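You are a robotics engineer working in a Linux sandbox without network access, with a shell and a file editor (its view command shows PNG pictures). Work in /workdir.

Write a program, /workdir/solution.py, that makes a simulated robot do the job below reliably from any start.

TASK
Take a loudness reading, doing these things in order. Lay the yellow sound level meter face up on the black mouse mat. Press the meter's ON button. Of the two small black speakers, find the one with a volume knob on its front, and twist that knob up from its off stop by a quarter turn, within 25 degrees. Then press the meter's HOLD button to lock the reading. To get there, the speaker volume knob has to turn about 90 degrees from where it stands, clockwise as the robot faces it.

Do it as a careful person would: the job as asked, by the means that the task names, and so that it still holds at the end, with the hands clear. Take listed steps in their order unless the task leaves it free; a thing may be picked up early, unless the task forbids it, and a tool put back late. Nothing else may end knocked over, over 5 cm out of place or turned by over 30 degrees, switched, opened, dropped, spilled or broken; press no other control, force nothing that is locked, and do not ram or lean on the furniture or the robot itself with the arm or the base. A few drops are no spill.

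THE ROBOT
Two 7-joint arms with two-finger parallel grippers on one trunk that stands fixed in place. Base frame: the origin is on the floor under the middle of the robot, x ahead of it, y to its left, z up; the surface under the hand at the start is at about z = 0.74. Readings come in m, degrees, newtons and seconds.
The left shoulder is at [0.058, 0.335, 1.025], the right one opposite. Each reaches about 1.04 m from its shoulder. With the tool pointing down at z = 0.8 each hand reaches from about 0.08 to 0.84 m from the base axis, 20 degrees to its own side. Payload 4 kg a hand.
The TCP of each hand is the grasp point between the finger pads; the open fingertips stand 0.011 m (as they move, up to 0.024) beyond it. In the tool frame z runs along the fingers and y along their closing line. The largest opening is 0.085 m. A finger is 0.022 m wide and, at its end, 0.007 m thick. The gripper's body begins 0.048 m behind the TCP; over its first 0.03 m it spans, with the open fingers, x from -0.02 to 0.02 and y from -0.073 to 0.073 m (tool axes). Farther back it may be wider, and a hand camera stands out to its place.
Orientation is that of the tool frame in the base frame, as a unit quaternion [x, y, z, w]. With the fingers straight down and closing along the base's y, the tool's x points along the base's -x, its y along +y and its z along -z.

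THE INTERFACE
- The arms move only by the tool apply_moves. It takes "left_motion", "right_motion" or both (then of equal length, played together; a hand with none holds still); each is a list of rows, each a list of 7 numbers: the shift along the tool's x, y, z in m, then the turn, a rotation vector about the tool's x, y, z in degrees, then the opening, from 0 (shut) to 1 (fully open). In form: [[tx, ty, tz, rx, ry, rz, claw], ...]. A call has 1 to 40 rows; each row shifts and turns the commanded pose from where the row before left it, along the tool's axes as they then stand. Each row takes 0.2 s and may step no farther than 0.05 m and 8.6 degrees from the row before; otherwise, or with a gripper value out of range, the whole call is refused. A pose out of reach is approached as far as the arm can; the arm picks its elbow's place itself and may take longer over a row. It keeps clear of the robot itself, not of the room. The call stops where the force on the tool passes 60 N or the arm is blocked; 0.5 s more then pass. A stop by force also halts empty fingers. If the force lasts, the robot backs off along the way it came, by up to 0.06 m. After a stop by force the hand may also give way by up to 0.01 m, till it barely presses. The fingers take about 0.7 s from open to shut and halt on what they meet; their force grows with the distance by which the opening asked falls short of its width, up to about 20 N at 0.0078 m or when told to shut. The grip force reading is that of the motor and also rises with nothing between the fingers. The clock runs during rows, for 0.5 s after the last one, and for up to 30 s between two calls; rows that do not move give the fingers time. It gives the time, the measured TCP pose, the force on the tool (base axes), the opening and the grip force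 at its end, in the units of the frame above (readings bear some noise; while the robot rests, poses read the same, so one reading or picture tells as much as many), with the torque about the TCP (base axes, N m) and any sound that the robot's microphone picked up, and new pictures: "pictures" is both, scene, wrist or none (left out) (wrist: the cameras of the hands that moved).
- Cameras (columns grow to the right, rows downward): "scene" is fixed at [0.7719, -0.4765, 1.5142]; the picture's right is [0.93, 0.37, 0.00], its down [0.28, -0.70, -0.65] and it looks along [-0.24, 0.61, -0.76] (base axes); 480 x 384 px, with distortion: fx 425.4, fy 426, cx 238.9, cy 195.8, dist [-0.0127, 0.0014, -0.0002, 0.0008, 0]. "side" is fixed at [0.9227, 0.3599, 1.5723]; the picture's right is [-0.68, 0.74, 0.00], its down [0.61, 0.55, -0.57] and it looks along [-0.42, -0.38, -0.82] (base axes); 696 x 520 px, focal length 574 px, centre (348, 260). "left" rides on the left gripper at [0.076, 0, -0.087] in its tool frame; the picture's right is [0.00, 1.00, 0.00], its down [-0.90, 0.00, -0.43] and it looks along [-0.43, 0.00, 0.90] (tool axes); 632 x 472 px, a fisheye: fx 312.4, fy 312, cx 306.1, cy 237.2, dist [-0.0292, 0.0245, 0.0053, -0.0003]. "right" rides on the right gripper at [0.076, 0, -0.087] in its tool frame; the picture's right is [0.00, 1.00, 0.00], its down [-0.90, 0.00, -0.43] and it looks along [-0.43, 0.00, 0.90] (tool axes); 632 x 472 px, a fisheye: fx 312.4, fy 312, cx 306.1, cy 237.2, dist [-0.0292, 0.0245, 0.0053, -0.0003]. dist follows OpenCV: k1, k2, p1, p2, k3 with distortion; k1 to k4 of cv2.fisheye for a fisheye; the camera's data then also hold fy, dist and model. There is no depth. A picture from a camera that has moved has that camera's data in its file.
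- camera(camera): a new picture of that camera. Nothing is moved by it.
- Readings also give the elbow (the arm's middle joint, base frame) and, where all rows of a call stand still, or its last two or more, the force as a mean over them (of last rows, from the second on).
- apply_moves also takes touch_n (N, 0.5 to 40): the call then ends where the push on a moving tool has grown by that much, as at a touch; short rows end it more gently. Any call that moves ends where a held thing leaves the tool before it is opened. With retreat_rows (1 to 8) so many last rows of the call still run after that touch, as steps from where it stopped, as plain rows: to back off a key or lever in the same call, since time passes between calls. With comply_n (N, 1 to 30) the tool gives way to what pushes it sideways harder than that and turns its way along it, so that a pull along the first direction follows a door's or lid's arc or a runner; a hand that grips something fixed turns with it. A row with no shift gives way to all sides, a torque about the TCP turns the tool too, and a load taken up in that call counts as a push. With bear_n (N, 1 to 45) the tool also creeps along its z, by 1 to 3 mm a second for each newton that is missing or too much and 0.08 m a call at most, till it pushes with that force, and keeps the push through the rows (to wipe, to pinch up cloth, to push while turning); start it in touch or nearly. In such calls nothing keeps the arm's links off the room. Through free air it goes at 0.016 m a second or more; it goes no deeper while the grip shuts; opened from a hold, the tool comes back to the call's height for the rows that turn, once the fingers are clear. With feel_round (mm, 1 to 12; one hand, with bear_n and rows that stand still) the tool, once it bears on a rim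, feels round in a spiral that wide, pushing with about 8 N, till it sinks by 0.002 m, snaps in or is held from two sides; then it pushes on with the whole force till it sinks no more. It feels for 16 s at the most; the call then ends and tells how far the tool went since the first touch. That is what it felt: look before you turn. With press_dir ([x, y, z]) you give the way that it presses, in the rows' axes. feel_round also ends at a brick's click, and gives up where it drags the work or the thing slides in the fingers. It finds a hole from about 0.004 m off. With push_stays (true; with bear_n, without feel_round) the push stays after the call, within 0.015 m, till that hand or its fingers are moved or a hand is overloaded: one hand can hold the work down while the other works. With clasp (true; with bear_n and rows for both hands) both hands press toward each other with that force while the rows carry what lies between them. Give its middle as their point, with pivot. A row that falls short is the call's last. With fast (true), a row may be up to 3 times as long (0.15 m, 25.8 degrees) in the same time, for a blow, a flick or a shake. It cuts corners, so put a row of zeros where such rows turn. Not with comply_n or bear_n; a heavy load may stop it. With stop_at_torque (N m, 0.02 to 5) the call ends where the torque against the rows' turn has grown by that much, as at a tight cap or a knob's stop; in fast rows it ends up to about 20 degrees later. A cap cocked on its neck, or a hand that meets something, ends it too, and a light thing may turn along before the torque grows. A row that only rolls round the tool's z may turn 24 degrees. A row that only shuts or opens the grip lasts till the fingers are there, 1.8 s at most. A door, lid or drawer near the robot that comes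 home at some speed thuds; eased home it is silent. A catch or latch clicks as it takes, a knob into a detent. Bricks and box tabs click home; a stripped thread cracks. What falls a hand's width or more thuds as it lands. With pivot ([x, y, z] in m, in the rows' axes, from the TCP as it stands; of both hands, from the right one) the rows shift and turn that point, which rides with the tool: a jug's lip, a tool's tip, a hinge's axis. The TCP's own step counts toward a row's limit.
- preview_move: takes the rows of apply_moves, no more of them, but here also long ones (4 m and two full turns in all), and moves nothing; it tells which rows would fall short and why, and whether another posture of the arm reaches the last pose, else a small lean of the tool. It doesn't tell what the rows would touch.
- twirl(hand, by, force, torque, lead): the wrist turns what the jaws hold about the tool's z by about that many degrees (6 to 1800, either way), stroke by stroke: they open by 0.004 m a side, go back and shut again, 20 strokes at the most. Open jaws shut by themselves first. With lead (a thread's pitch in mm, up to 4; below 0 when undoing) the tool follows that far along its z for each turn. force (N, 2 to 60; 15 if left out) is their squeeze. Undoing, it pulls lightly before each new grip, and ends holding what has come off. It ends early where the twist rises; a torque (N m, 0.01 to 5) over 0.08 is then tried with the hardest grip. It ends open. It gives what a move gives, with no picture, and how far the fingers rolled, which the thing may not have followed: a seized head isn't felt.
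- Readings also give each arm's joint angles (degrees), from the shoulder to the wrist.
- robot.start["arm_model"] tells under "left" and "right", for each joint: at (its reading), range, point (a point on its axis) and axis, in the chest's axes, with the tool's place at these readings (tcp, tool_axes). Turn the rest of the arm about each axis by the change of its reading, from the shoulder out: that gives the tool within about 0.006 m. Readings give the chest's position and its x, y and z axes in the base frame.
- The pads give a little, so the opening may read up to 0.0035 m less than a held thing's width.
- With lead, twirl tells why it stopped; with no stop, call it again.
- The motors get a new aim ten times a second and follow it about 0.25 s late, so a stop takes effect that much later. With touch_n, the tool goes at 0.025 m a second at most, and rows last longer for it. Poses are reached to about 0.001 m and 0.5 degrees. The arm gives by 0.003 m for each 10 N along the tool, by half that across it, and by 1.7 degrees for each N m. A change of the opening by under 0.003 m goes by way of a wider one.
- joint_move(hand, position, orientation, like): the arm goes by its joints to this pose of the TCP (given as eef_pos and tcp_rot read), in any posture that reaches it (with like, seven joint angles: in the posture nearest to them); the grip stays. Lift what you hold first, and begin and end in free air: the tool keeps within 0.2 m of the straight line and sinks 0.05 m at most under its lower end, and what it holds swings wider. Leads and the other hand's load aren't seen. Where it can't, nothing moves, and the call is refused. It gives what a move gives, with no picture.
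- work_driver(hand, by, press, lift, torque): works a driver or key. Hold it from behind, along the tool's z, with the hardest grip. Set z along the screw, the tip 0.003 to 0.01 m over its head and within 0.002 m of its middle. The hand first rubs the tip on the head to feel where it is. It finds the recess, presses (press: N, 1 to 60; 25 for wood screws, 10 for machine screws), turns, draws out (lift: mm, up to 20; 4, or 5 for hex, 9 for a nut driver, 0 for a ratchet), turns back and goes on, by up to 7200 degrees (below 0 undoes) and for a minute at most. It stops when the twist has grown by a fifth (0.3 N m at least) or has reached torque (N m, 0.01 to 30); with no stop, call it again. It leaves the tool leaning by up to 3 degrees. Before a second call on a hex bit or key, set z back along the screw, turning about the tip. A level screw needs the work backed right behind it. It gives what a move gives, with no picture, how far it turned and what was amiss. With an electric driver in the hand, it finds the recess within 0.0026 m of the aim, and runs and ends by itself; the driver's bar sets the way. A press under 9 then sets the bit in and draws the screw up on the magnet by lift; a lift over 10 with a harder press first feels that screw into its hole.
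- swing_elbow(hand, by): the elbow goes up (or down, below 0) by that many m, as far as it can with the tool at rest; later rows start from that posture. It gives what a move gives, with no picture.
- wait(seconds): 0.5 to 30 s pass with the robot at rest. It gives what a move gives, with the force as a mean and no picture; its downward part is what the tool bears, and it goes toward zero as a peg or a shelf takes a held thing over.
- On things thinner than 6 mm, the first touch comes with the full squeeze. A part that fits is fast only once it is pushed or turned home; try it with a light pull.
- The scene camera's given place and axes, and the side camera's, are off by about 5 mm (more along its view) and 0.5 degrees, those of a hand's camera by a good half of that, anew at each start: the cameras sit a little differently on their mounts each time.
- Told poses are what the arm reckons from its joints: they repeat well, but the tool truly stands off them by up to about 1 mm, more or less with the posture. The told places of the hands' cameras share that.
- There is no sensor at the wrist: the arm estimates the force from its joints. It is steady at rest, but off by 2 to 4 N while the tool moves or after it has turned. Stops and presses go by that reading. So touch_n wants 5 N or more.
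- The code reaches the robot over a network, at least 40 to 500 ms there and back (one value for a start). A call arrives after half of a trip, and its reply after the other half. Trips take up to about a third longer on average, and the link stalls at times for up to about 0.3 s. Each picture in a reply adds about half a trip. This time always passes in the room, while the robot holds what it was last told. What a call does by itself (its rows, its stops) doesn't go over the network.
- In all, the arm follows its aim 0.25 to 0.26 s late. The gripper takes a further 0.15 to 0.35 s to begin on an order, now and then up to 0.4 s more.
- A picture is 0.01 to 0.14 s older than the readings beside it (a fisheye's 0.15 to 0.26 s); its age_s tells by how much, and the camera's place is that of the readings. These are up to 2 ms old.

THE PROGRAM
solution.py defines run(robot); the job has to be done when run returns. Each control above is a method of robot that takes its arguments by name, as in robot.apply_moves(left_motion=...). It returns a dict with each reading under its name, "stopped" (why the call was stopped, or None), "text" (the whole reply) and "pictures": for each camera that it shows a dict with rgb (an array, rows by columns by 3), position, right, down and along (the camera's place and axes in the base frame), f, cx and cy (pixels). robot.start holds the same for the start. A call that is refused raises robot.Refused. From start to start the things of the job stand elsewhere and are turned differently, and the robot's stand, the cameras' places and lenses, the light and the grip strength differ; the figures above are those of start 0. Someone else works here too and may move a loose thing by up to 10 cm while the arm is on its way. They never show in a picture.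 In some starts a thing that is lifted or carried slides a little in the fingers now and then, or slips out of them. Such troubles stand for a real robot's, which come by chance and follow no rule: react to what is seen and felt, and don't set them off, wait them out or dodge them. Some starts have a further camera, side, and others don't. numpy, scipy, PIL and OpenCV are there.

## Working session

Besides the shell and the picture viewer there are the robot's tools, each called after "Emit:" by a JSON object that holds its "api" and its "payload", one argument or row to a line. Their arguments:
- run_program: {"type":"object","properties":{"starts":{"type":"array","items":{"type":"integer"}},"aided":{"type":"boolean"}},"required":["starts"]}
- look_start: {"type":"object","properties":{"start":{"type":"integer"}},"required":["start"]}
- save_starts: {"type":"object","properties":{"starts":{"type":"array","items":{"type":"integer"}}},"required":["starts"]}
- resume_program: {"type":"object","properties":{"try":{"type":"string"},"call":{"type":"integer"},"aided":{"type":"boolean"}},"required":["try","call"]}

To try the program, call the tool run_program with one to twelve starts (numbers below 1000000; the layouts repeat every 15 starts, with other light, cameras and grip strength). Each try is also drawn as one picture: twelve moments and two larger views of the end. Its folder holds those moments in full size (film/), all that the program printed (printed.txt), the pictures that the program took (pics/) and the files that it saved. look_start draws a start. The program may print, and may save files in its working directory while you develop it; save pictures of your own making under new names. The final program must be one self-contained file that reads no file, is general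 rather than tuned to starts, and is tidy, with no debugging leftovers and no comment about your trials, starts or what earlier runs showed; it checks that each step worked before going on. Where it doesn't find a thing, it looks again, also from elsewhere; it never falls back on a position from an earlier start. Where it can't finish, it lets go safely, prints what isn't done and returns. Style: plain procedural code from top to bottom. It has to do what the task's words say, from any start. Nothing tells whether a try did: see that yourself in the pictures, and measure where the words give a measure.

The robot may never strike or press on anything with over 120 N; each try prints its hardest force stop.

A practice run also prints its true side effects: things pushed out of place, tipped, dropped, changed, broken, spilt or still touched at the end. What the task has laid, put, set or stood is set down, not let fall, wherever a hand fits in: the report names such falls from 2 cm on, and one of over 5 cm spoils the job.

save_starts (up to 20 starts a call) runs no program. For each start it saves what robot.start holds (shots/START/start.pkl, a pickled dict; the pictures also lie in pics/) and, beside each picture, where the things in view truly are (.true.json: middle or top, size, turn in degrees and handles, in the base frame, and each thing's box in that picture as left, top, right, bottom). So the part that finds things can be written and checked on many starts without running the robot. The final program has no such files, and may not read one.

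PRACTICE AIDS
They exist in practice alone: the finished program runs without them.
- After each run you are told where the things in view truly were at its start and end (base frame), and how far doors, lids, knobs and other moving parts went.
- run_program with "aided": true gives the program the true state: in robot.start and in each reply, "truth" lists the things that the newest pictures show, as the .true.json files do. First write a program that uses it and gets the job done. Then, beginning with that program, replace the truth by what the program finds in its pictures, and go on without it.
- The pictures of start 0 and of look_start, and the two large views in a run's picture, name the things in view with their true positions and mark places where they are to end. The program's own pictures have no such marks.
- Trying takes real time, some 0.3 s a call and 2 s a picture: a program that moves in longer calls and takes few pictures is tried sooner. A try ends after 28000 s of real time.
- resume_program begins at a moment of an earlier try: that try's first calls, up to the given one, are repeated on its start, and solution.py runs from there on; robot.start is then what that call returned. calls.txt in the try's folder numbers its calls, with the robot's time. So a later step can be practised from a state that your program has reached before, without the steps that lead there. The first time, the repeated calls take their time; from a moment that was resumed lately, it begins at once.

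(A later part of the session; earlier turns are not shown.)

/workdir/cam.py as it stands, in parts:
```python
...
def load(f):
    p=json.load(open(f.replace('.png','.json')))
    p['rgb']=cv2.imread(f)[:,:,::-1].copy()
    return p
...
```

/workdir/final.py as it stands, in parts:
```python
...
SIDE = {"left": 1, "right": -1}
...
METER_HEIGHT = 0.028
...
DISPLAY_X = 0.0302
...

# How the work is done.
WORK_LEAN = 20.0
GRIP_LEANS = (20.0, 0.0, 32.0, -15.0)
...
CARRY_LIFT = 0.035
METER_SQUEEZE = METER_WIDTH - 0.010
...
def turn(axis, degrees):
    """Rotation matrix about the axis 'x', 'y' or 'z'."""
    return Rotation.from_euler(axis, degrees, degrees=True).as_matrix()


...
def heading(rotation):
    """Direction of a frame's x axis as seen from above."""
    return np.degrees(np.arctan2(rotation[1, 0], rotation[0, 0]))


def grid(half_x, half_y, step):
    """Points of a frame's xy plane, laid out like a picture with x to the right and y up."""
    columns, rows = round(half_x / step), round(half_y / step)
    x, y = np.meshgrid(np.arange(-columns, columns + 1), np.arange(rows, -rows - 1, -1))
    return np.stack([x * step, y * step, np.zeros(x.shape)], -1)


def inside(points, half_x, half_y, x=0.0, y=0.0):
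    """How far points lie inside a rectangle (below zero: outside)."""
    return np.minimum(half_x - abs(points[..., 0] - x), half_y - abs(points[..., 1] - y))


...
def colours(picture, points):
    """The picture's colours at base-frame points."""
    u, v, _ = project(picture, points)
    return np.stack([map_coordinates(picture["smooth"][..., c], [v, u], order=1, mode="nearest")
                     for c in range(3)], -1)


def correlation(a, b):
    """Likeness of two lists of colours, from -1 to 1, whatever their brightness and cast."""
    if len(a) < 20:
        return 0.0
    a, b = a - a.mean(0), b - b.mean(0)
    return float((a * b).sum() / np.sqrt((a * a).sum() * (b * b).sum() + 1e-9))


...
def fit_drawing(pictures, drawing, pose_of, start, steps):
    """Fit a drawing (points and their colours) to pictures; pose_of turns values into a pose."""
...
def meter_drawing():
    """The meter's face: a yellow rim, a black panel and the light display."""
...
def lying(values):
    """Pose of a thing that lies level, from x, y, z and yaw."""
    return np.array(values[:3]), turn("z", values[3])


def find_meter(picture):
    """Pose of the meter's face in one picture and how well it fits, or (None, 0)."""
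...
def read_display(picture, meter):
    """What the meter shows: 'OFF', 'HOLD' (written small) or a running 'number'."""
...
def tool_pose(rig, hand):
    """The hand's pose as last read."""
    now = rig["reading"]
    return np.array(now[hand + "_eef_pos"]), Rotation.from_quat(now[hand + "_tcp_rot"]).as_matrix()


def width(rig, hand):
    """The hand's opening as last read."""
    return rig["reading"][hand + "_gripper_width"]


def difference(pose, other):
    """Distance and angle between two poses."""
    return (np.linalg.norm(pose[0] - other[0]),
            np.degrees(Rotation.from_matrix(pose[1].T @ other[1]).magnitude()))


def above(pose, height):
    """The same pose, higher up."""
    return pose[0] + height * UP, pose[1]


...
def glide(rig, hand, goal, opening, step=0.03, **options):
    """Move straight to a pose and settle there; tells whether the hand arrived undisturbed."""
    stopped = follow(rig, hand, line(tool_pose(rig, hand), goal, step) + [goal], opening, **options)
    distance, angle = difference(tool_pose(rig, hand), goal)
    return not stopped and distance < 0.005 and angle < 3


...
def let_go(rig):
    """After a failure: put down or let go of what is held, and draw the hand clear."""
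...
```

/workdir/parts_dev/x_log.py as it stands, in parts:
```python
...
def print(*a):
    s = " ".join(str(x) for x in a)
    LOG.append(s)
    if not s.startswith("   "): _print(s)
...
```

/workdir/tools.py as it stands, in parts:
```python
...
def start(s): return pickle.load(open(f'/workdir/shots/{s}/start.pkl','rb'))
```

View /workdir/v/regrasp.png

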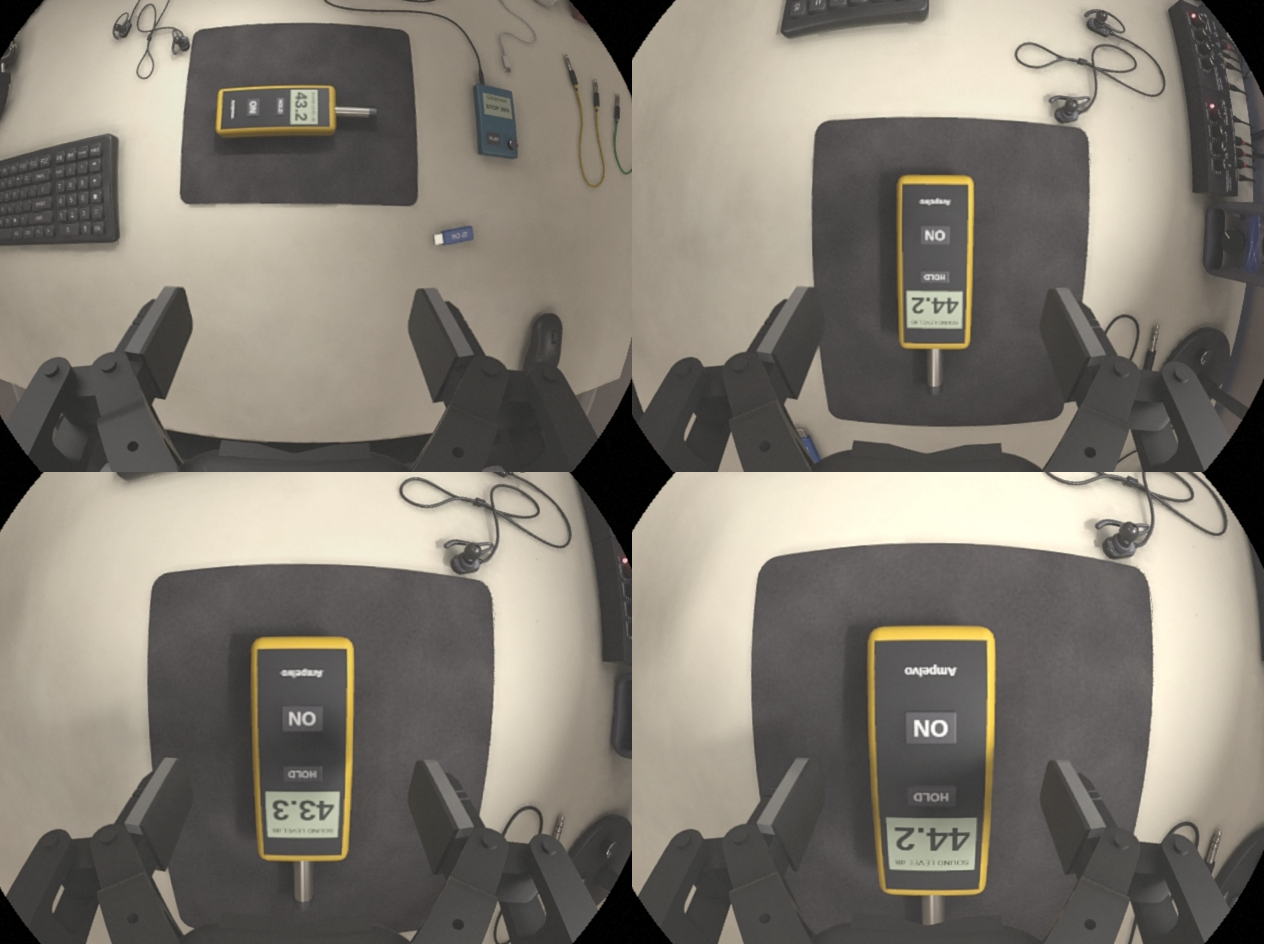

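```bash
cd /workdir; cat > picload.py <<'E'
import json, glob
def load_run(d, hand, ns):
    """Hand pictures of a try, with the mount corrected as the program does."""
    import numpy as np, cv2
    out=[]; mount,clear=None,0.65
    for f in sorted(glob.glob(f'{d}/pics/*_{hand}.json')):
        if '/000_' in f: continue
        j=json.load(open(f)); p={k:(np.array(v) if isinstance(v,list) else v) for k,v in j.items()}
        p['rgb']=cv2.imread(f[:-4]+'png')[...,::-1].copy(); p['smooth']=cv2.GaussianBlur(p['rgb'].astype(np.float32),(0,0),0.8)
        y=p['right']; z=0.9025*p['along']-0.4307*p['down']; z/=np.linalg.norm(z); R=np.stack([np.cross(y,z),y,z],1)
        p['tool']=(p['position']-R@[0.076,0,-0.087],R); p['width']=0.0851; p['file']=f
        if clear<0.95:
            m,c=ns['find_mount'](p)
            if c>clear: mount,clear=m,c
        if mount is not None: p['position']=p['tool'][0]+R@mount
        out.append(p)
    return out
E
cat > /tmp/w.py <<'E'
import sys; sys.path.insert(0,'/workdir')
exec(open('/workdir/final.py').read())
from picload import *
for p in load_run('/workdir/runs/025_start100','right',globals())[-4:]:
    m,l=find_meter(p)
    print(p['file'][-14:],p['tool'][0].round(4),m and (m[0].round(4),round(heading(m[1]),1)),round(l,3))
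E
python3 /tmp/w.py
cat > /tmp/all.py <<'E'
import sys, glob, pickle; sys.path.insert(0,'/workdir')
exec(open('/workdir/final.py').read())
from picload import *
from multiprocessing import Pool
def one(d):
    P=[]
    for h in SIDE:
        P+=[p for p in load_run(d,h,globals()) if p['tool'][1][2,2]<-0.7 and p['tool'][0][2]<0.9]
    return d,[(p['file'].split('/')[-1][:3],round(p['tool'][0][2],3),round(find_meter(p)[1],2)) for p in P]
with Pool(4) as pool:
    for d,r in pool.map(one,sorted(glob.glob('/workdir/runs/02[23]_start*'))): print(d[-3:],' '.join(f'{z:.2f}:{l:.2f}' for _,z,l in r))
E
python3 /tmp/all.py
```

```text
113_right.json [ 5.046e-01 -7.000e-04  9.803e-01] (array([0.6485, 0.0292, 0.7695]), np.float64(-89.9)) 0.909
118_right.json [0.6473 0.0285 0.878 ] (array([0.6472, 0.0292, 0.7695]), np.float64(-90.0)) 0.931
120_right.json [0.6469 0.0298 0.8233] (array([0.6473, 0.0293, 0.7695]), np.float64(-89.9)) 0.904
122_right.json [0.6483 0.0295 0.7926] (array([0.6481, 0.0292, 0.7695]), np.float64(-89.8)) 0.776
100 0.88:0.98 0.82:0.98 0.79:0.97 0.80:0.35 0.85:0.91 0.85:0.92 0.85:0.92 0.85:0.91
101 0.88:0.97 0.82:0.98 0.79:0.98 0.80:0.20 0.85:0.92 0.85:0.92 0.85:0.92 0.85:0.93
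102 0.88:0.96 0.82:0.95 0.79:0.94 0.80:0.44 0.85:0.92 0.85:0.93 0.85:0.93 0.85:0.93
103 0.88:0.96 0.82:0.96 0.79:0.94 0.80:0.40 0.85:0.93 0.85:0.93 0.85:0.93 0.85:0.93
104 0.88:0.98 0.82:0.97 0.79:0.97 0.80:0.40 0.85:0.92 0.85:0.91 0.85:0.90 0.85:0.91
105 0.88:0.92 0.82:0.96 0.79:0.96 0.80:0.36 0.85:0.92 0.85:0.92 0.85:0.93 0.85:0.92
106 0.88:0.97 0.82:0.98 0.79:0.96 0.80:0.23 0.85:0.92 0.85:0.92 0.85:0.92 0.85:0.92
107 0.88:0.96 0.82:0.96 0.79:0.95 0.80:0.40 0.85:0.93 0.85:0.94 0.85:0.93 0.85:0.93
108 0.88:0.95 0.82:0.94 0.79:0.94 0.80:0.43 0.85:0.93 0.85:0.93 0.85:0.94 0.85:0.92
109 0.88:0.97 0.82:0.00 0.88:0.97 0.82:0.97 0.79:0.95 0.80:0.43 0.85:0.91 0.85:0.92 0.85:0.92 0.85:0.91
110 0.88:0.94 0.82:0.94 0.79:0.90 0.80:0.40 0.85:0.92 0.85:0.92 0.85:0.92 0.85:0.92
111 0.88:0.98 0.82:0.98 0.79:0.97 0.80:0.34 0.85:0.91 0.85:0.92 0.85:0.91 0.85:0.91
112 0.88:0.97 0.82:0.97 0.79:0.97 0.80:0.35 0.85:0.93 0.85:0.92 0.85:0.92 0.85:0.93
113 0.88:0.98 0.82:0.96 0.79:0.95 0.80:0.35 0.85:0.94 0.85:0.94 0.85:0.94 0.85:0.94
114 0.88:0.94 0.82:0.93 0.79:0.92 0.80:0.28 0.85:0.91 0.85:0.91 0.85:0.91 0.85:0.91
```

```bash
cd /workdir; cat > /tmp/disp.py <<'E'
import sys, glob, pickle; sys.path.insert(0,'/workdir')
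exec(open('/workdir/final.py').read())
from picload import *
from multiprocessing import Pool
text = grid(0.0175, 0.007, 0.0005)
def one(d):
    R=[]
    for h in SIDE:
        for p in load_run(d,h,globals()):
            if not (p['tool'][1][2,2]<-0.7 and p['tool'][0][2]<0.9): continue
            m,l=find_meter(p)
            if l<0.6: R.append((p['file'],l,None,None,None,None)); continue
            flip=fit_drawing([p], meter_drawing(), lambda v: lying([*v[:2], m[0][2], v[2]]), [*m[0][:2], heading(m[1])+180], [0.003,0.003,3])[1]
            points = text[..., [1, 0, 2]] * [1, -1, 0] + [DISPLAY_X - 0.003, 0, 0]
            R.append((p['file'],l,flip,p['tool'][0][2],colours(p, m[0] + points @ m[1].T).mean(2),read_display(p,m)))
    return R
with Pool(4) as pool: R=sum(pool.map(one,sorted(glob.glob('/workdir/runs/02[1-5]_start*')+glob.glob('/workdir/runs/019_start*'))),[])
pickle.dump(R,open('/tmp/R.pkl','wb'))
good=[r for r in R if r[2] is not None]
print(len(good),'true fits, lowest',sorted(round(r[1],2) for r in good)[:5],'flipped highest',sorted(round(r[2],2) for r in good)[-5:],'smallest gap',min(r[1]-r[2] for r in good))
print('others highest',sorted(round(r[1],2) for r in R if r[2] is None)[-5:])
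E
python3 /tmp/disp.py
cat > /tmp/disp2.py <<'E'
import pickle
exec(open('/workdir/final.py').read())
R=[r for r in pickle.load(open('/tmp/R.pkl','rb')) if r[2] is not None and r[3]<0.86]
text = grid(0.0175, 0.007, 0.0005); height=abs(text[...,1])
word_off = abs(np.hypot(text[..., 0] + 0.0104, text[..., 1]) - 0.0048) < 0.0012
for stem in (-0.002, 0.0082):
    word_off |= ((inside(text, 0.0012, 0.0058, stem) > 0) | (inside(text, 0.004, 0.001, stem + 0.0034, 0.0048) > 0) | (inside(text, 0.004, 0.001, stem + 0.0032, -0.0003) > 0))
def old(g): return np.maximum(np.percentile(g,80)-g,0)
def new(g):
    g=g.astype(np.float32); return 1-g/cv2.morphologyEx(g,cv2.MORPH_CLOSE,np.ones((13,13)))
def feats(ink): return ink[(height > 0.0038) & (height < 0.0056)].mean()/ink[height < 0.0022].mean(), correlation(ink.ravel(), word_off.ravel()*1.0)
for name,f in (('old',old),('new',new)):
    for shade,ax in ((0,0),(0.35,0),(0.35,1)):
        gain=1-shade*np.clip(0.5+text[...,ax]/0.012,0,1)
        s=f'{name} shade {shade} ax{ax}: '
        for cls in ('OFF','number','HOLD'):
            F=np.array([feats(f(r[4]*gain)) for r in R if r[5]==cls])
            s+=f'{cls}({len(F)}) tall {F[:,0].min():.2f}-{F[:,0].max():.2f} off {F[:,1].min():.2f}-{F[:,1].max():.2f} | '
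        print(s)
E
python3 /tmp/disp2.py
```

```text
177 true fits, lowest [np.float64(0.78), np.float64(0.86), np.float64(0.89), np.float64(0.89), np.float64(0.9)] flipped highest [np.float64(0.65), np.float64(0.66), np.float64(0.67), np.float64(0.67), np.float64(0.67)] smallest gap 0.1292912450821876
others highest [np.float64(0.4), np.float64(0.43), np.float64(0.43), np.float64(0.44), np.float64(0.44)]
old shade 0 ax0: OFF(62) tall 0.83-1.07 off 0.61-0.88 | number(62) tall 0.58-1.34 off 0.14-0.54 | HOLD(23) tall 0.03-0.08 off 0.11-0.18 | 
old shade 0.35 ax0: OFF(62) tall 0.88-1.04 off 0.42-0.75 | number(62) tall 0.75-1.18 off 0.04-0.49 | HOLD(23) tall 0.41-0.53 off -0.03-0.02 | 
old shade 0.35 ax1: OFF(62) tall 0.95-1.08 off 0.62-0.83 | number(62) tall 0.76-1.39 off 0.15-0.59 | HOLD(23) tall 0.39-0.47 off 0.14-0.21 | 
new shade 0 ax0: OFF(62) tall 0.83-1.07 off 0.62-0.88 | number(62) tall 0.56-1.35 off 0.15-0.56 | HOLD(23) tall 0.01-0.03 off 0.11-0.18 | 
new shade 0.35 ax0: OFF(62) tall 0.82-1.07 off 0.59-0.88 | number(62) tall 0.55-1.36 off 0.14-0.54 | HOLD(23) tall 0.01-0.03 off 0.10-0.17 | 
new shade 0.35 ax1: OFF(62) tall 0.85-1.13 off 0.64-0.89 | number(62) tall 0.59-1.36 off 0.13-0.58 | HOLD(23) tall 0.09-0.14 off 0.08-0.16 | 
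```

```bash
cd /workdir; sed -i 's/r\[3\]<0.86\]/0.84<r[3]<0.86]/' /tmp/disp2.py; python3 /tmp/disp2.py; python3 - <<'E'
import pickle
print([(r[0].split('/')[-3:][0][-3:],r[0][-14:-5],round(r[3],2)) for r in pickle.load(open('/tmp/R.pkl','rb')) if r[2] is not None and r[3]<0.84 and r[5]!='OFF'])
E
grep -n "likeness [<>]" final.py; grep -n -A8 "^def read_display" final.py
```

```text
old shade 0 ax0: OFF(23) tall 0.88-1.06 off 0.80-0.88 | number(46) tall 0.64-1.34 off 0.14-0.37 | HOLD(23) tall 0.03-0.08 off 0.11-0.18 | 
old shade 0.35 ax0: OFF(23) tall 0.92-1.04 off 0.56-0.75 | number(46) tall 0.78-1.18 off 0.04-0.25 | HOLD(23) tall 0.41-0.53 off -0.03-0.02 | 
old shade 0.35 ax1: OFF(23) tall 0.96-1.08 off 0.72-0.81 | number(46) tall 0.79-1.39 off 0.15-0.38 | HOLD(23) tall 0.39-0.47 off 0.14-0.21 | 
new shade 0 ax0: OFF(23) tall 0.93-1.07 off 0.80-0.88 | number(46) tall 0.67-1.35 off 0.15-0.36 | HOLD(23) tall 0.01-0.03 off 0.11-0.18 | 
new shade 0.35 ax0: OFF(23) tall 0.91-1.07 off 0.79-0.87 | number(46) tall 0.66-1.36 off 0.14-0.36 | HOLD(23) tall 0.01-0.03 off 0.10-0.17 | 
new shade 0.35 ax1: OFF(23) tall 0.96-1.13 off 0.81-0.89 | number(46) tall 0.74-1.36 off 0.13-0.35 | HOLD(23) tall 0.09-0.14 off 0.08-0.16 | 
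[('t28', '/032_left', np.float64(0.82)), ('t28', '/035_left', np.float64(0.79)), ('t28', '/059_left', np.float64(0.79)), ('t31', '/022_left', np.float64(0.79)), ('103', '/019_left', np.float64(0.82)), ('103', '/022_left', np.float64(0.79)), ('106', '/019_left', np.float64(0.82)), ('106', '/022_left', np.float64(0.79)), ('108', '/022_left', np.float64(0.79)), ('110', '/015_left', np.float64(0.82)), ('110', '/018_left', np.float64(0.79)), ('112', '/027_left', np.float64(0.79)), ('114', '/016_left', np.float64(0.82)), ('114', '/018_left', np.float64(0.79)), ('100', '120_right', np.float64(0.82)), ('100', '122_right', np.float64(0.79))]
606:        if likeness > 0.7:
682:        if not arrived or likeness < 0.8:
783:        if likeness > 0.8 and difference(meter, rig["meter"])[0] < 0.015:
835:            if likeness > 0.6:
845:    if likeness < 0.6 or pointer is None or abs(fitted[0][2] - KNOB_Z) > 0.015:
312:def read_display(picture, meter):
313-    """What the meter shows: 'OFF', 'HOLD' (written small) or a running 'number'."""
314-    text = grid(0.0175, 0.007, 0.0005)
315-    points = text[..., [1, 0, 2]] * [1, -1, 0] + [DISPLAY_X - 0.003, 0, 0]
316-    grey = colours(picture, meter[0] + points @ meter[1].T).mean(2)
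317-    ink = np.maximum(np.percentile(grey, 80) - grey, 0)
318-    height = abs(text[..., 1])
319-    if ink[(height > 0.0038) & (height < 0.0056)].mean() < 0.4 * ink[height < 0.0022].mean():
320-        return "HOLD"
```

```bash
cd /workdir; cp final.py final_v1.py; cat > /tmp/fix.py <<'E'
src = open("/workdir/final.py").read()
def sub(a, b):
    global src
    assert src.count(a) == 1, (src.count(a), a)
    src = src.replace(a, b)
sub('''    ink = np.maximum(np.percentile(grey, 80) - grey, 0)
''', '''    blank = cv2.morphologyEx(grey, cv2.MORPH_CLOSE, np.ones((13, 13), np.uint8))
    ink = 1 - grey / np.maximum(blank, 1)
''')
sub('''        if likeness > 0.7:
''', '''        if likeness > METER_LIKENESS:
''')
sub('''        if not arrived or likeness < 0.8:
''', '''        if not arrived or likeness < METER_LIKENESS:
''')
sub('''        if likeness > 0.8 and difference(meter, rig["meter"])[0] < 0.015:
            rig["meter"] = meter
            return read_display(picture, meter)
''', '''        if likeness > METER_LIKENESS:
            distance, angle = difference(meter, rig["meter"])
            if distance < 0.015 and angle < 20:
                rig["meter"] = meter
                return read_display(picture, meter)
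''')
sub('''            if likeness > 0.6:
''', '''            if likeness > SPEAKER_LIKENESS:
''')
sub('''    if likeness < 0.6 or pointer''', '''    if likeness < SPEAKER_LIKENESS or pointer''')
sub('''# How the work is done.
''', '''# How well a drawing has to fit a picture for the thing to count as seen.
METER_LIKENESS = 0.7
SPEAKER_LIKENESS = 0.6

# How the work is done.
''')
open("/workdir/final.py", "w").write(src)
E
python3 /tmp/fix.py; awk 'length>100{print FNR": "length}' final.py
cat > /tmp/v3.py <<'E'


_carry, _find, _read = carry_meter, find_meter, read_display
first = [True]
scores = []
def find_meter(picture):
    found = _find(picture); scores.append(round(float(found[1]), 2)); return found
def read_display(picture, meter):
    shown = _read(picture, meter); scores.append(shown); return shown
def carry_meter(rig, meter):
    if not first: return _carry(rig, meter)
    first.clear()
    hand = rig["hand"]; grip = tool_pose(rig, hand)
    glide(rig, hand, above(grip, CARRY_LIFT), METER_SQUEEZE, step=0.01)
    goal = rig["mat"][0] + [DX, DY, METER_HEIGHT + CARRY_LIFT], turn("z", YAW - heading(-grip[1])) @ grip[1]
    glide(rig, hand, goal, METER_SQUEEZE, step=0.02)
    let_go(rig)
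    print("let go", rig["reading"][hand + "_eef_pos"], width(rig, hand), rig["holding"])
_run = run
def run(robot):
    robot.start["pictures"] = {"scene": None, "side": None}
    _run(robot); print(*scores)
E
(cat final.py /tmp/v3.py; echo "DX, DY, YAW = -0.09, 0.03, 150") > solution.py; python3 -m py_compile solution.py
```

```text
(no output)
```

Emit:
{"api": "resume_program", "payload": {
  "try": "023_start108",
  "call": 4
}}

```text
start 108: the program ran to its end; ended at 221 s after 105 calls; force stops 0; side effects: none; picture: runs/026_start108/film.png
truly, at the start (base frame, m): sound level meter middle [0.46, 0.132, 0.754], turned -26.0 degrees; mouse mat middle [0.711, 0.006, 0.741], turned -90.0 degrees; meter power button middle [0.44, 0.092, 0.769], slid to -0.0 (shut 0.0, open 0.001); speaker volume knob middle [0.973, 0.052, 0.782], turned to 0.0 degrees (shut 0.0, open 270.0); meter hold button middle [0.453, 0.117, 0.769], slid to -0.0 (shut 0.0, open 0.001); blue usb stick middle [0.565, -0.175, 0.744], turned 10.0 degrees; play button middle [0.684, -0.228, 0.755], slid to -0.0 (shut 0.0, open 0.001); player volume knob middle [0.68, -0.256, 0.759], turned to 200.0 degrees (shut 0.0, open 270.0); music player middle [0.71, -0.24, 0.747], turned -90.0 degrees; computer mouse middle [0.4, -0.35, 0.759], turned -90.0 degrees; player lead mini plug middle [0.764, -0.224, 0.747], turned -90.0 degrees; keyboard middle [0.615, 0.45, 0.753], turned -88.0 degrees; charging plug middle [0.801, -0.275, 0.743], turned 95.0 degrees; player lead middle [0.87, -0.126, 0.742]; yellow patch lead middle [0.707, -0.443, 0.743]; earbud cord middle [0.79, 0.204, 0.743]
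truly, at the end (base frame, m): sound level meter middle [0.698, 0.002, 0.757], turned 0.0 degrees; mouse mat middle [0.711, 0.006, 0.741], turned -90.0 degrees; meter power button middle [0.698, -0.042, 0.772], slid to -0.0 (shut 0.0, open 0.001); speaker volume knob middle [0.972, 0.052, 0.782], turned to 90.9 degrees (shut 0.0, open 270.0); meter hold button middle [0.698, -0.014, 0.772], slid to -0.0 (shut 0.0, open 0.001); computer mouse middle [0.4, -0.35, 0.759], turned -90.0 degrees; blue usb stick middle [0.565, -0.175, 0.744], turned 10.0 degrees; play button middle [0.684, -0.228, 0.755], slid to -0.0 (shut 0.0, open 0.001); player volume knob middle [0.68, -0.256, 0.759], turned to 200.0 degrees (shut 0.0, open 270.0); right earbud middle [0.805, 0.154, 0.752], turned -90.0 degrees; music player middle [0.71, -0.24, 0.747], turned -90.0 degrees; yellow patch lead middle [0.707, -0.443, 0.743]; player lead mini plug middle [0.764, -0.224, 0.747], turned -90.0 degrees; earbud cord middle [0.79, 0.204, 0.743]; cord clip middle [0.823, 0.204, 0.744], turned -93.0 degrees; green patch lead middle [0.723, -0.575, 0.743]
truly, parts that move: meter power button slides from 0 (shut) to 1 (open) mm: -0 at the start, -0 to -0 on the way, -0 at the end; speaker volume knob turns from 0 (shut) to 270 (open) degrees: 0 at the start, 0 to 91 on the way, 90.9 at the end; meter hold button slides from 0 (shut) to 1 (open) mm: -0 at the start, -0 to -0 on the way, -0 at the end; play button slides from 0 (shut) to 1 (open) mm: -0 at the start, -0 to -0 on the way, -0 at the end; player volume knob turns from 0 (shut) to 270 (open) degrees: 200 at the start, 200 to 200 on the way, 200 at the end; earbud power button slides from 0 (shut) to 1 (open) mm: -0 at the start, -0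 to -0 on the way, -0 at the end; lamp arm turns from 0 (shut) to 70 (open) degrees: 0 at the start, 0 to 0 on the way, 0 at the end; fourth mixer level knob turns from 0 (shut) to 270 (open) degrees: 145 at the start, 145 to 145 on the way, 145 at the end
let go [0.5915, 0.0339, 0.9604] 0.0853 False
Done: lay the meter on the mat.
Done: press ON.
Done: turn the speaker's knob up.
Done: press HOLD.
0.34 0.29 0.88 0.95 0.93 0.95 0.93 0.95 0.94 0.91 0.84 0.92 OFF 0.93 number 0.84 0.92 number 0.92 HOLD 0.85
```

```bash
cd /workdir; (cat final.py /tmp/v3.py; echo "DX, DY, YAW = 0.02, -0.03, 180") > solution.py; python3 -m py_compile solution.py
```

```text
(no output)
```

Emit:
{"api": "resume_program", "payload": {
  "try": "023_start108",
  "call": 4
}}

```text
start 108: the program ran to its end; ended at 179 s after 84 calls; force stops 0; side effects: none; picture: runs/027_start108/film.png
truly, at the start (base frame, m): sound level meter middle [0.46, 0.132, 0.754], turned -26.0 degrees; mouse mat middle [0.711, 0.006, 0.741], turned -90.0 degrees; meter power button middle [0.44, 0.092, 0.769], slid to -0.0 (shut 0.0, open 0.001); speaker volume knob middle [0.973, 0.052, 0.782], turned to 0.0 degrees (shut 0.0, open 270.0); meter hold button middle [0.453, 0.117, 0.769], slid to -0.0 (shut 0.0, open 0.001); blue usb stick middle [0.565, -0.175, 0.744], turned 10.0 degrees; play button middle [0.684, -0.228, 0.755], slid to -0.0 (shut 0.0, open 0.001); player volume knob middle [0.68, -0.256, 0.759], turned to 200.0 degrees (shut 0.0, open 270.0); music player middle [0.71, -0.24, 0.747], turned -90.0 degrees; computer mouse middle [0.4, -0.35, 0.759], turned -90.0 degrees; player lead mini plug middle [0.764, -0.224, 0.747], turned -90.0 degrees; keyboard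 middle [0.615, 0.45, 0.753], turned -88.0 degrees; charging plug middle [0.801, -0.275, 0.743], turned 95.0 degrees; player lead middle [0.87, -0.126, 0.742]; yellow patch lead middle [0.707, -0.443, 0.743]; earbud cord middle [0.79, 0.204, 0.743]
truly, at the end (base frame, m): sound level meter middle [0.709, -0.026, 0.757], turned 90.0 degrees; mouse mat middle [0.711, 0.006, 0.741], turned -90.0 degrees; meter power button middle [0.754, -0.026, 0.772], slid to -0.0 (shut 0.0, open 0.001); speaker volume knob middle [0.973, 0.052, 0.782], turned to 91.9 degrees (shut 0.0, open 270.0); meter hold button middle [0.726, -0.026, 0.772], slid to -0.0 (shut 0.0, open 0.001); computer mouse middle [0.4, -0.35, 0.759], turned -90.0 degrees; blue usb stick middle [0.565, -0.175, 0.744], turned 10.0 degrees; play button middle [0.684, -0.228, 0.755], slid to -0.0 (shut 0.0, open 0.001); player volume knob middle [0.68, -0.256, 0.759], turned to 200.0 degrees (shut 0.0, open 270.0); music player middle [0.71, -0.24, 0.747], turned -90.0 degrees; right earbud middle [0.805, 0.154, 0.752], turned -90.0 degrees; yellow patch lead middle [0.707, -0.443, 0.743]; player lead mini plug middle [0.764, -0.224, 0.747], turned -90.0 degrees; earbud cord middle [0.79, 0.204, 0.743]; green patch lead middle [0.723, -0.575, 0.743]; cord clip middle [0.823, 0.204, 0.744], turned -93.0 degrees
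truly, parts that move: meter power button slides from 0 (shut) to 1 (open) mm: -0 at the start, -0 to -0 on the way, -0 at the end; speaker volume knob turns from 0 (shut) to 270 (open) degrees: 0 at the start, 0 to 92 on the way, 91.9 at the end; meter hold button slides from 0 (shut) to 1 (open) mm: -0 at the start, -0 to -0 on the way, -0 at the end; play button slides from 0 (shut) to 1 (open) mm: -0 at the start, -0 to -0 on the way, -0 at the end; player volume knob turns from 0 (shut) to 270 (open) degrees: 200 at the start, 200 to 200 on the way, 200 at the end; lamp button slides from 0 (shut) to 1 (open) mm: -0 at the start, -0 to -0 on the way, -0 at the end; lamp dimmer knob turns from 0 (shut) to 270 (open) degrees: 270 at the start, 270 to 270 on the way, 270 at the end; lamp arm turns from 0 (shut) to 70 (open) degrees: 0 at the start, 0 to 0 on the way, 0 at the end
let go [0.7016, -0.0246, 0.96] 0.0853 False
Done: lay the meter on the mat.
Done: press ON.
Done: turn the speaker's knob up.
Done: press HOLD.
0.15 0.3 0.88 0.95 0.94 0.94 0.88 0.95 OFF 0.95 number 0.88 0.95 number 0.94 HOLD 0.88
```

```bash
cd /workdir; (cat final.py /tmp/v3.py; echo "DX, DY, YAW = -0.025, 0.04, 140") > solution.py; python3 -m py_compile solution.py
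```

```text
(no output)
```

Emit:
{"api": "resume_program", "payload": {
  "try": "022_start107",
  "call": 4
}}

```text
start 107: the program ran to its end; ended at 150 s after 80 calls; force stops 0; side effects: none; picture: runs/028_start107/film.png
truly, at the start (base frame, m): sound level meter middle [0.489, 0.012, 0.754], turned -96.0 degrees; mouse mat middle [0.711, 0.006, 0.741], turned -90.0 degrees; meter power button middle [0.445, 0.016, 0.769], slid to -0.0 (shut 0.0, open 0.001); speaker volume knob middle [0.973, 0.052, 0.782], turned to 0.0 degrees (shut 0.0, open 270.0); meter hold button middle [0.473, 0.013, 0.769], slid to -0.0 (shut 0.0, open 0.001); blue usb stick middle [0.565, -0.175, 0.744], turned 10.0 degrees; play button middle [0.684, -0.228, 0.755], slid to -0.0 (shut 0.0, open 0.001); player volume knob middle [0.68, -0.256, 0.759], turned to 200.0 degrees (shut 0.0, open 270.0); music player middle [0.71, -0.24, 0.747], turned -90.0 degrees; computer mouse middle [0.4, -0.35, 0.759], turned -90.0 degrees; keyboard middle [0.615, 0.45, 0.753], turned -88.0 degrees; player lead mini plug middle [0.764, -0.224, 0.747], turned -90.0 degrees; earbud cord middle [0.79, 0.204, 0.743]; right earbud middle [0.805, 0.154, 0.752], turned -90.0 degrees; cord clip middle [0.823, 0.204, 0.744], turned -93.0 degrees; charging plug middle [0.801, -0.275, 0.743], turned 95.0 degrees
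truly, at the end (base frame, m): sound level meter middle [0.704, 0.03, 0.757], turned -130.0 degrees; mouse mat middle [0.711, 0.006, 0.741], turned -90.0 degrees; meter power button middle [0.67, 0.059, 0.772], slid to -0.0 (shut 0.0, open 0.001); speaker volume knob middle [0.974, 0.055, 0.782], turned to 91.6 degrees (shut 0.0, open 270.0); meter hold button middle [0.691, 0.041, 0.772], slid to -0.0 (shut 0.0, open 0.001); computer mouse middle [0.4, -0.35, 0.759], turned -90.0 degrees; blue usb stick middle [0.565, -0.175, 0.744], turned 10.0 degrees; play button middle [0.684, -0.228, 0.755], slid to -0.0 (shut 0.0, open 0.001); player volume knob middle [0.68, -0.256, 0.759], turned to 200.0 degrees (shut 0.0, open 270.0); right earbud middle [0.805, 0.154, 0.752], turned -90.0 degrees; music player middle [0.71, -0.24, 0.747], turned -90.0 degrees; yellow patch lead middle [0.707, -0.443, 0.743]; earbud cord middle [0.79, 0.204, 0.743]; player lead mini plug middle [0.764, -0.224, 0.747], turned -90.0 degrees; cord clip middle [0.823, 0.204, 0.744], turned -93.0 degrees; green patch lead middle [0.723, -0.575, 0.743]
truly, parts that move: meter power button slides from 0 (shut) to 1 (open) mm: -0 at the start, -0 to -0 on the way, -0 at the end; speaker volume knob turns from 0 (shut) to 270 (open) degrees: 0 at the start, 0 to 91.6 on the way, 91.6 at the end; meter hold button slides from 0 (shut) to 1 (open) mm: -0 at the start, -0 to -0 on the way, -0 at the end; play button slides from 0 (shut) to 1 (open) mm: -0 at the start, -0 to -0 on the way, -0 at the end; player volume knob turns from 0 (shut) to 270 (open) degrees: 200 at the start, 200 to 200 on the way, 200 at the end; earbud power button slides from 0 (shut) to 1 (open) mm: -0 at the start, -0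 to -0 on the way, -0 at the end; monitor power button slides from 0 (shut) to 1 (open) mm: -0 at the start, -0 to -0 on the way, -0 at the end; fourth mixer level knob turns from 0 (shut) to 270 (open) degrees: 145 at the start, 145 to 145 on the way, 145 at the end
let go [0.6558, 0.0443, 0.9607] 0.0853 False
Done: lay the meter on the mat.
Done: press ON.
Done: turn the speaker's knob up.
Done: press HOLD.
0.95 0.96 0.97 0.95 0.9 0.95 OFF 0.94 number 0.9 0.94 number 0.94 HOLD 0.9
```

```bash
cd /workdir; cp final.py solution.py; python3 -m py_compile solution.py; md5sum solution.py; grep -c 'DBG\|trace\|open(' solution.py
```

```text
c20c8f769c50ae8239c65bf108eb3db7  solution.py
0
```

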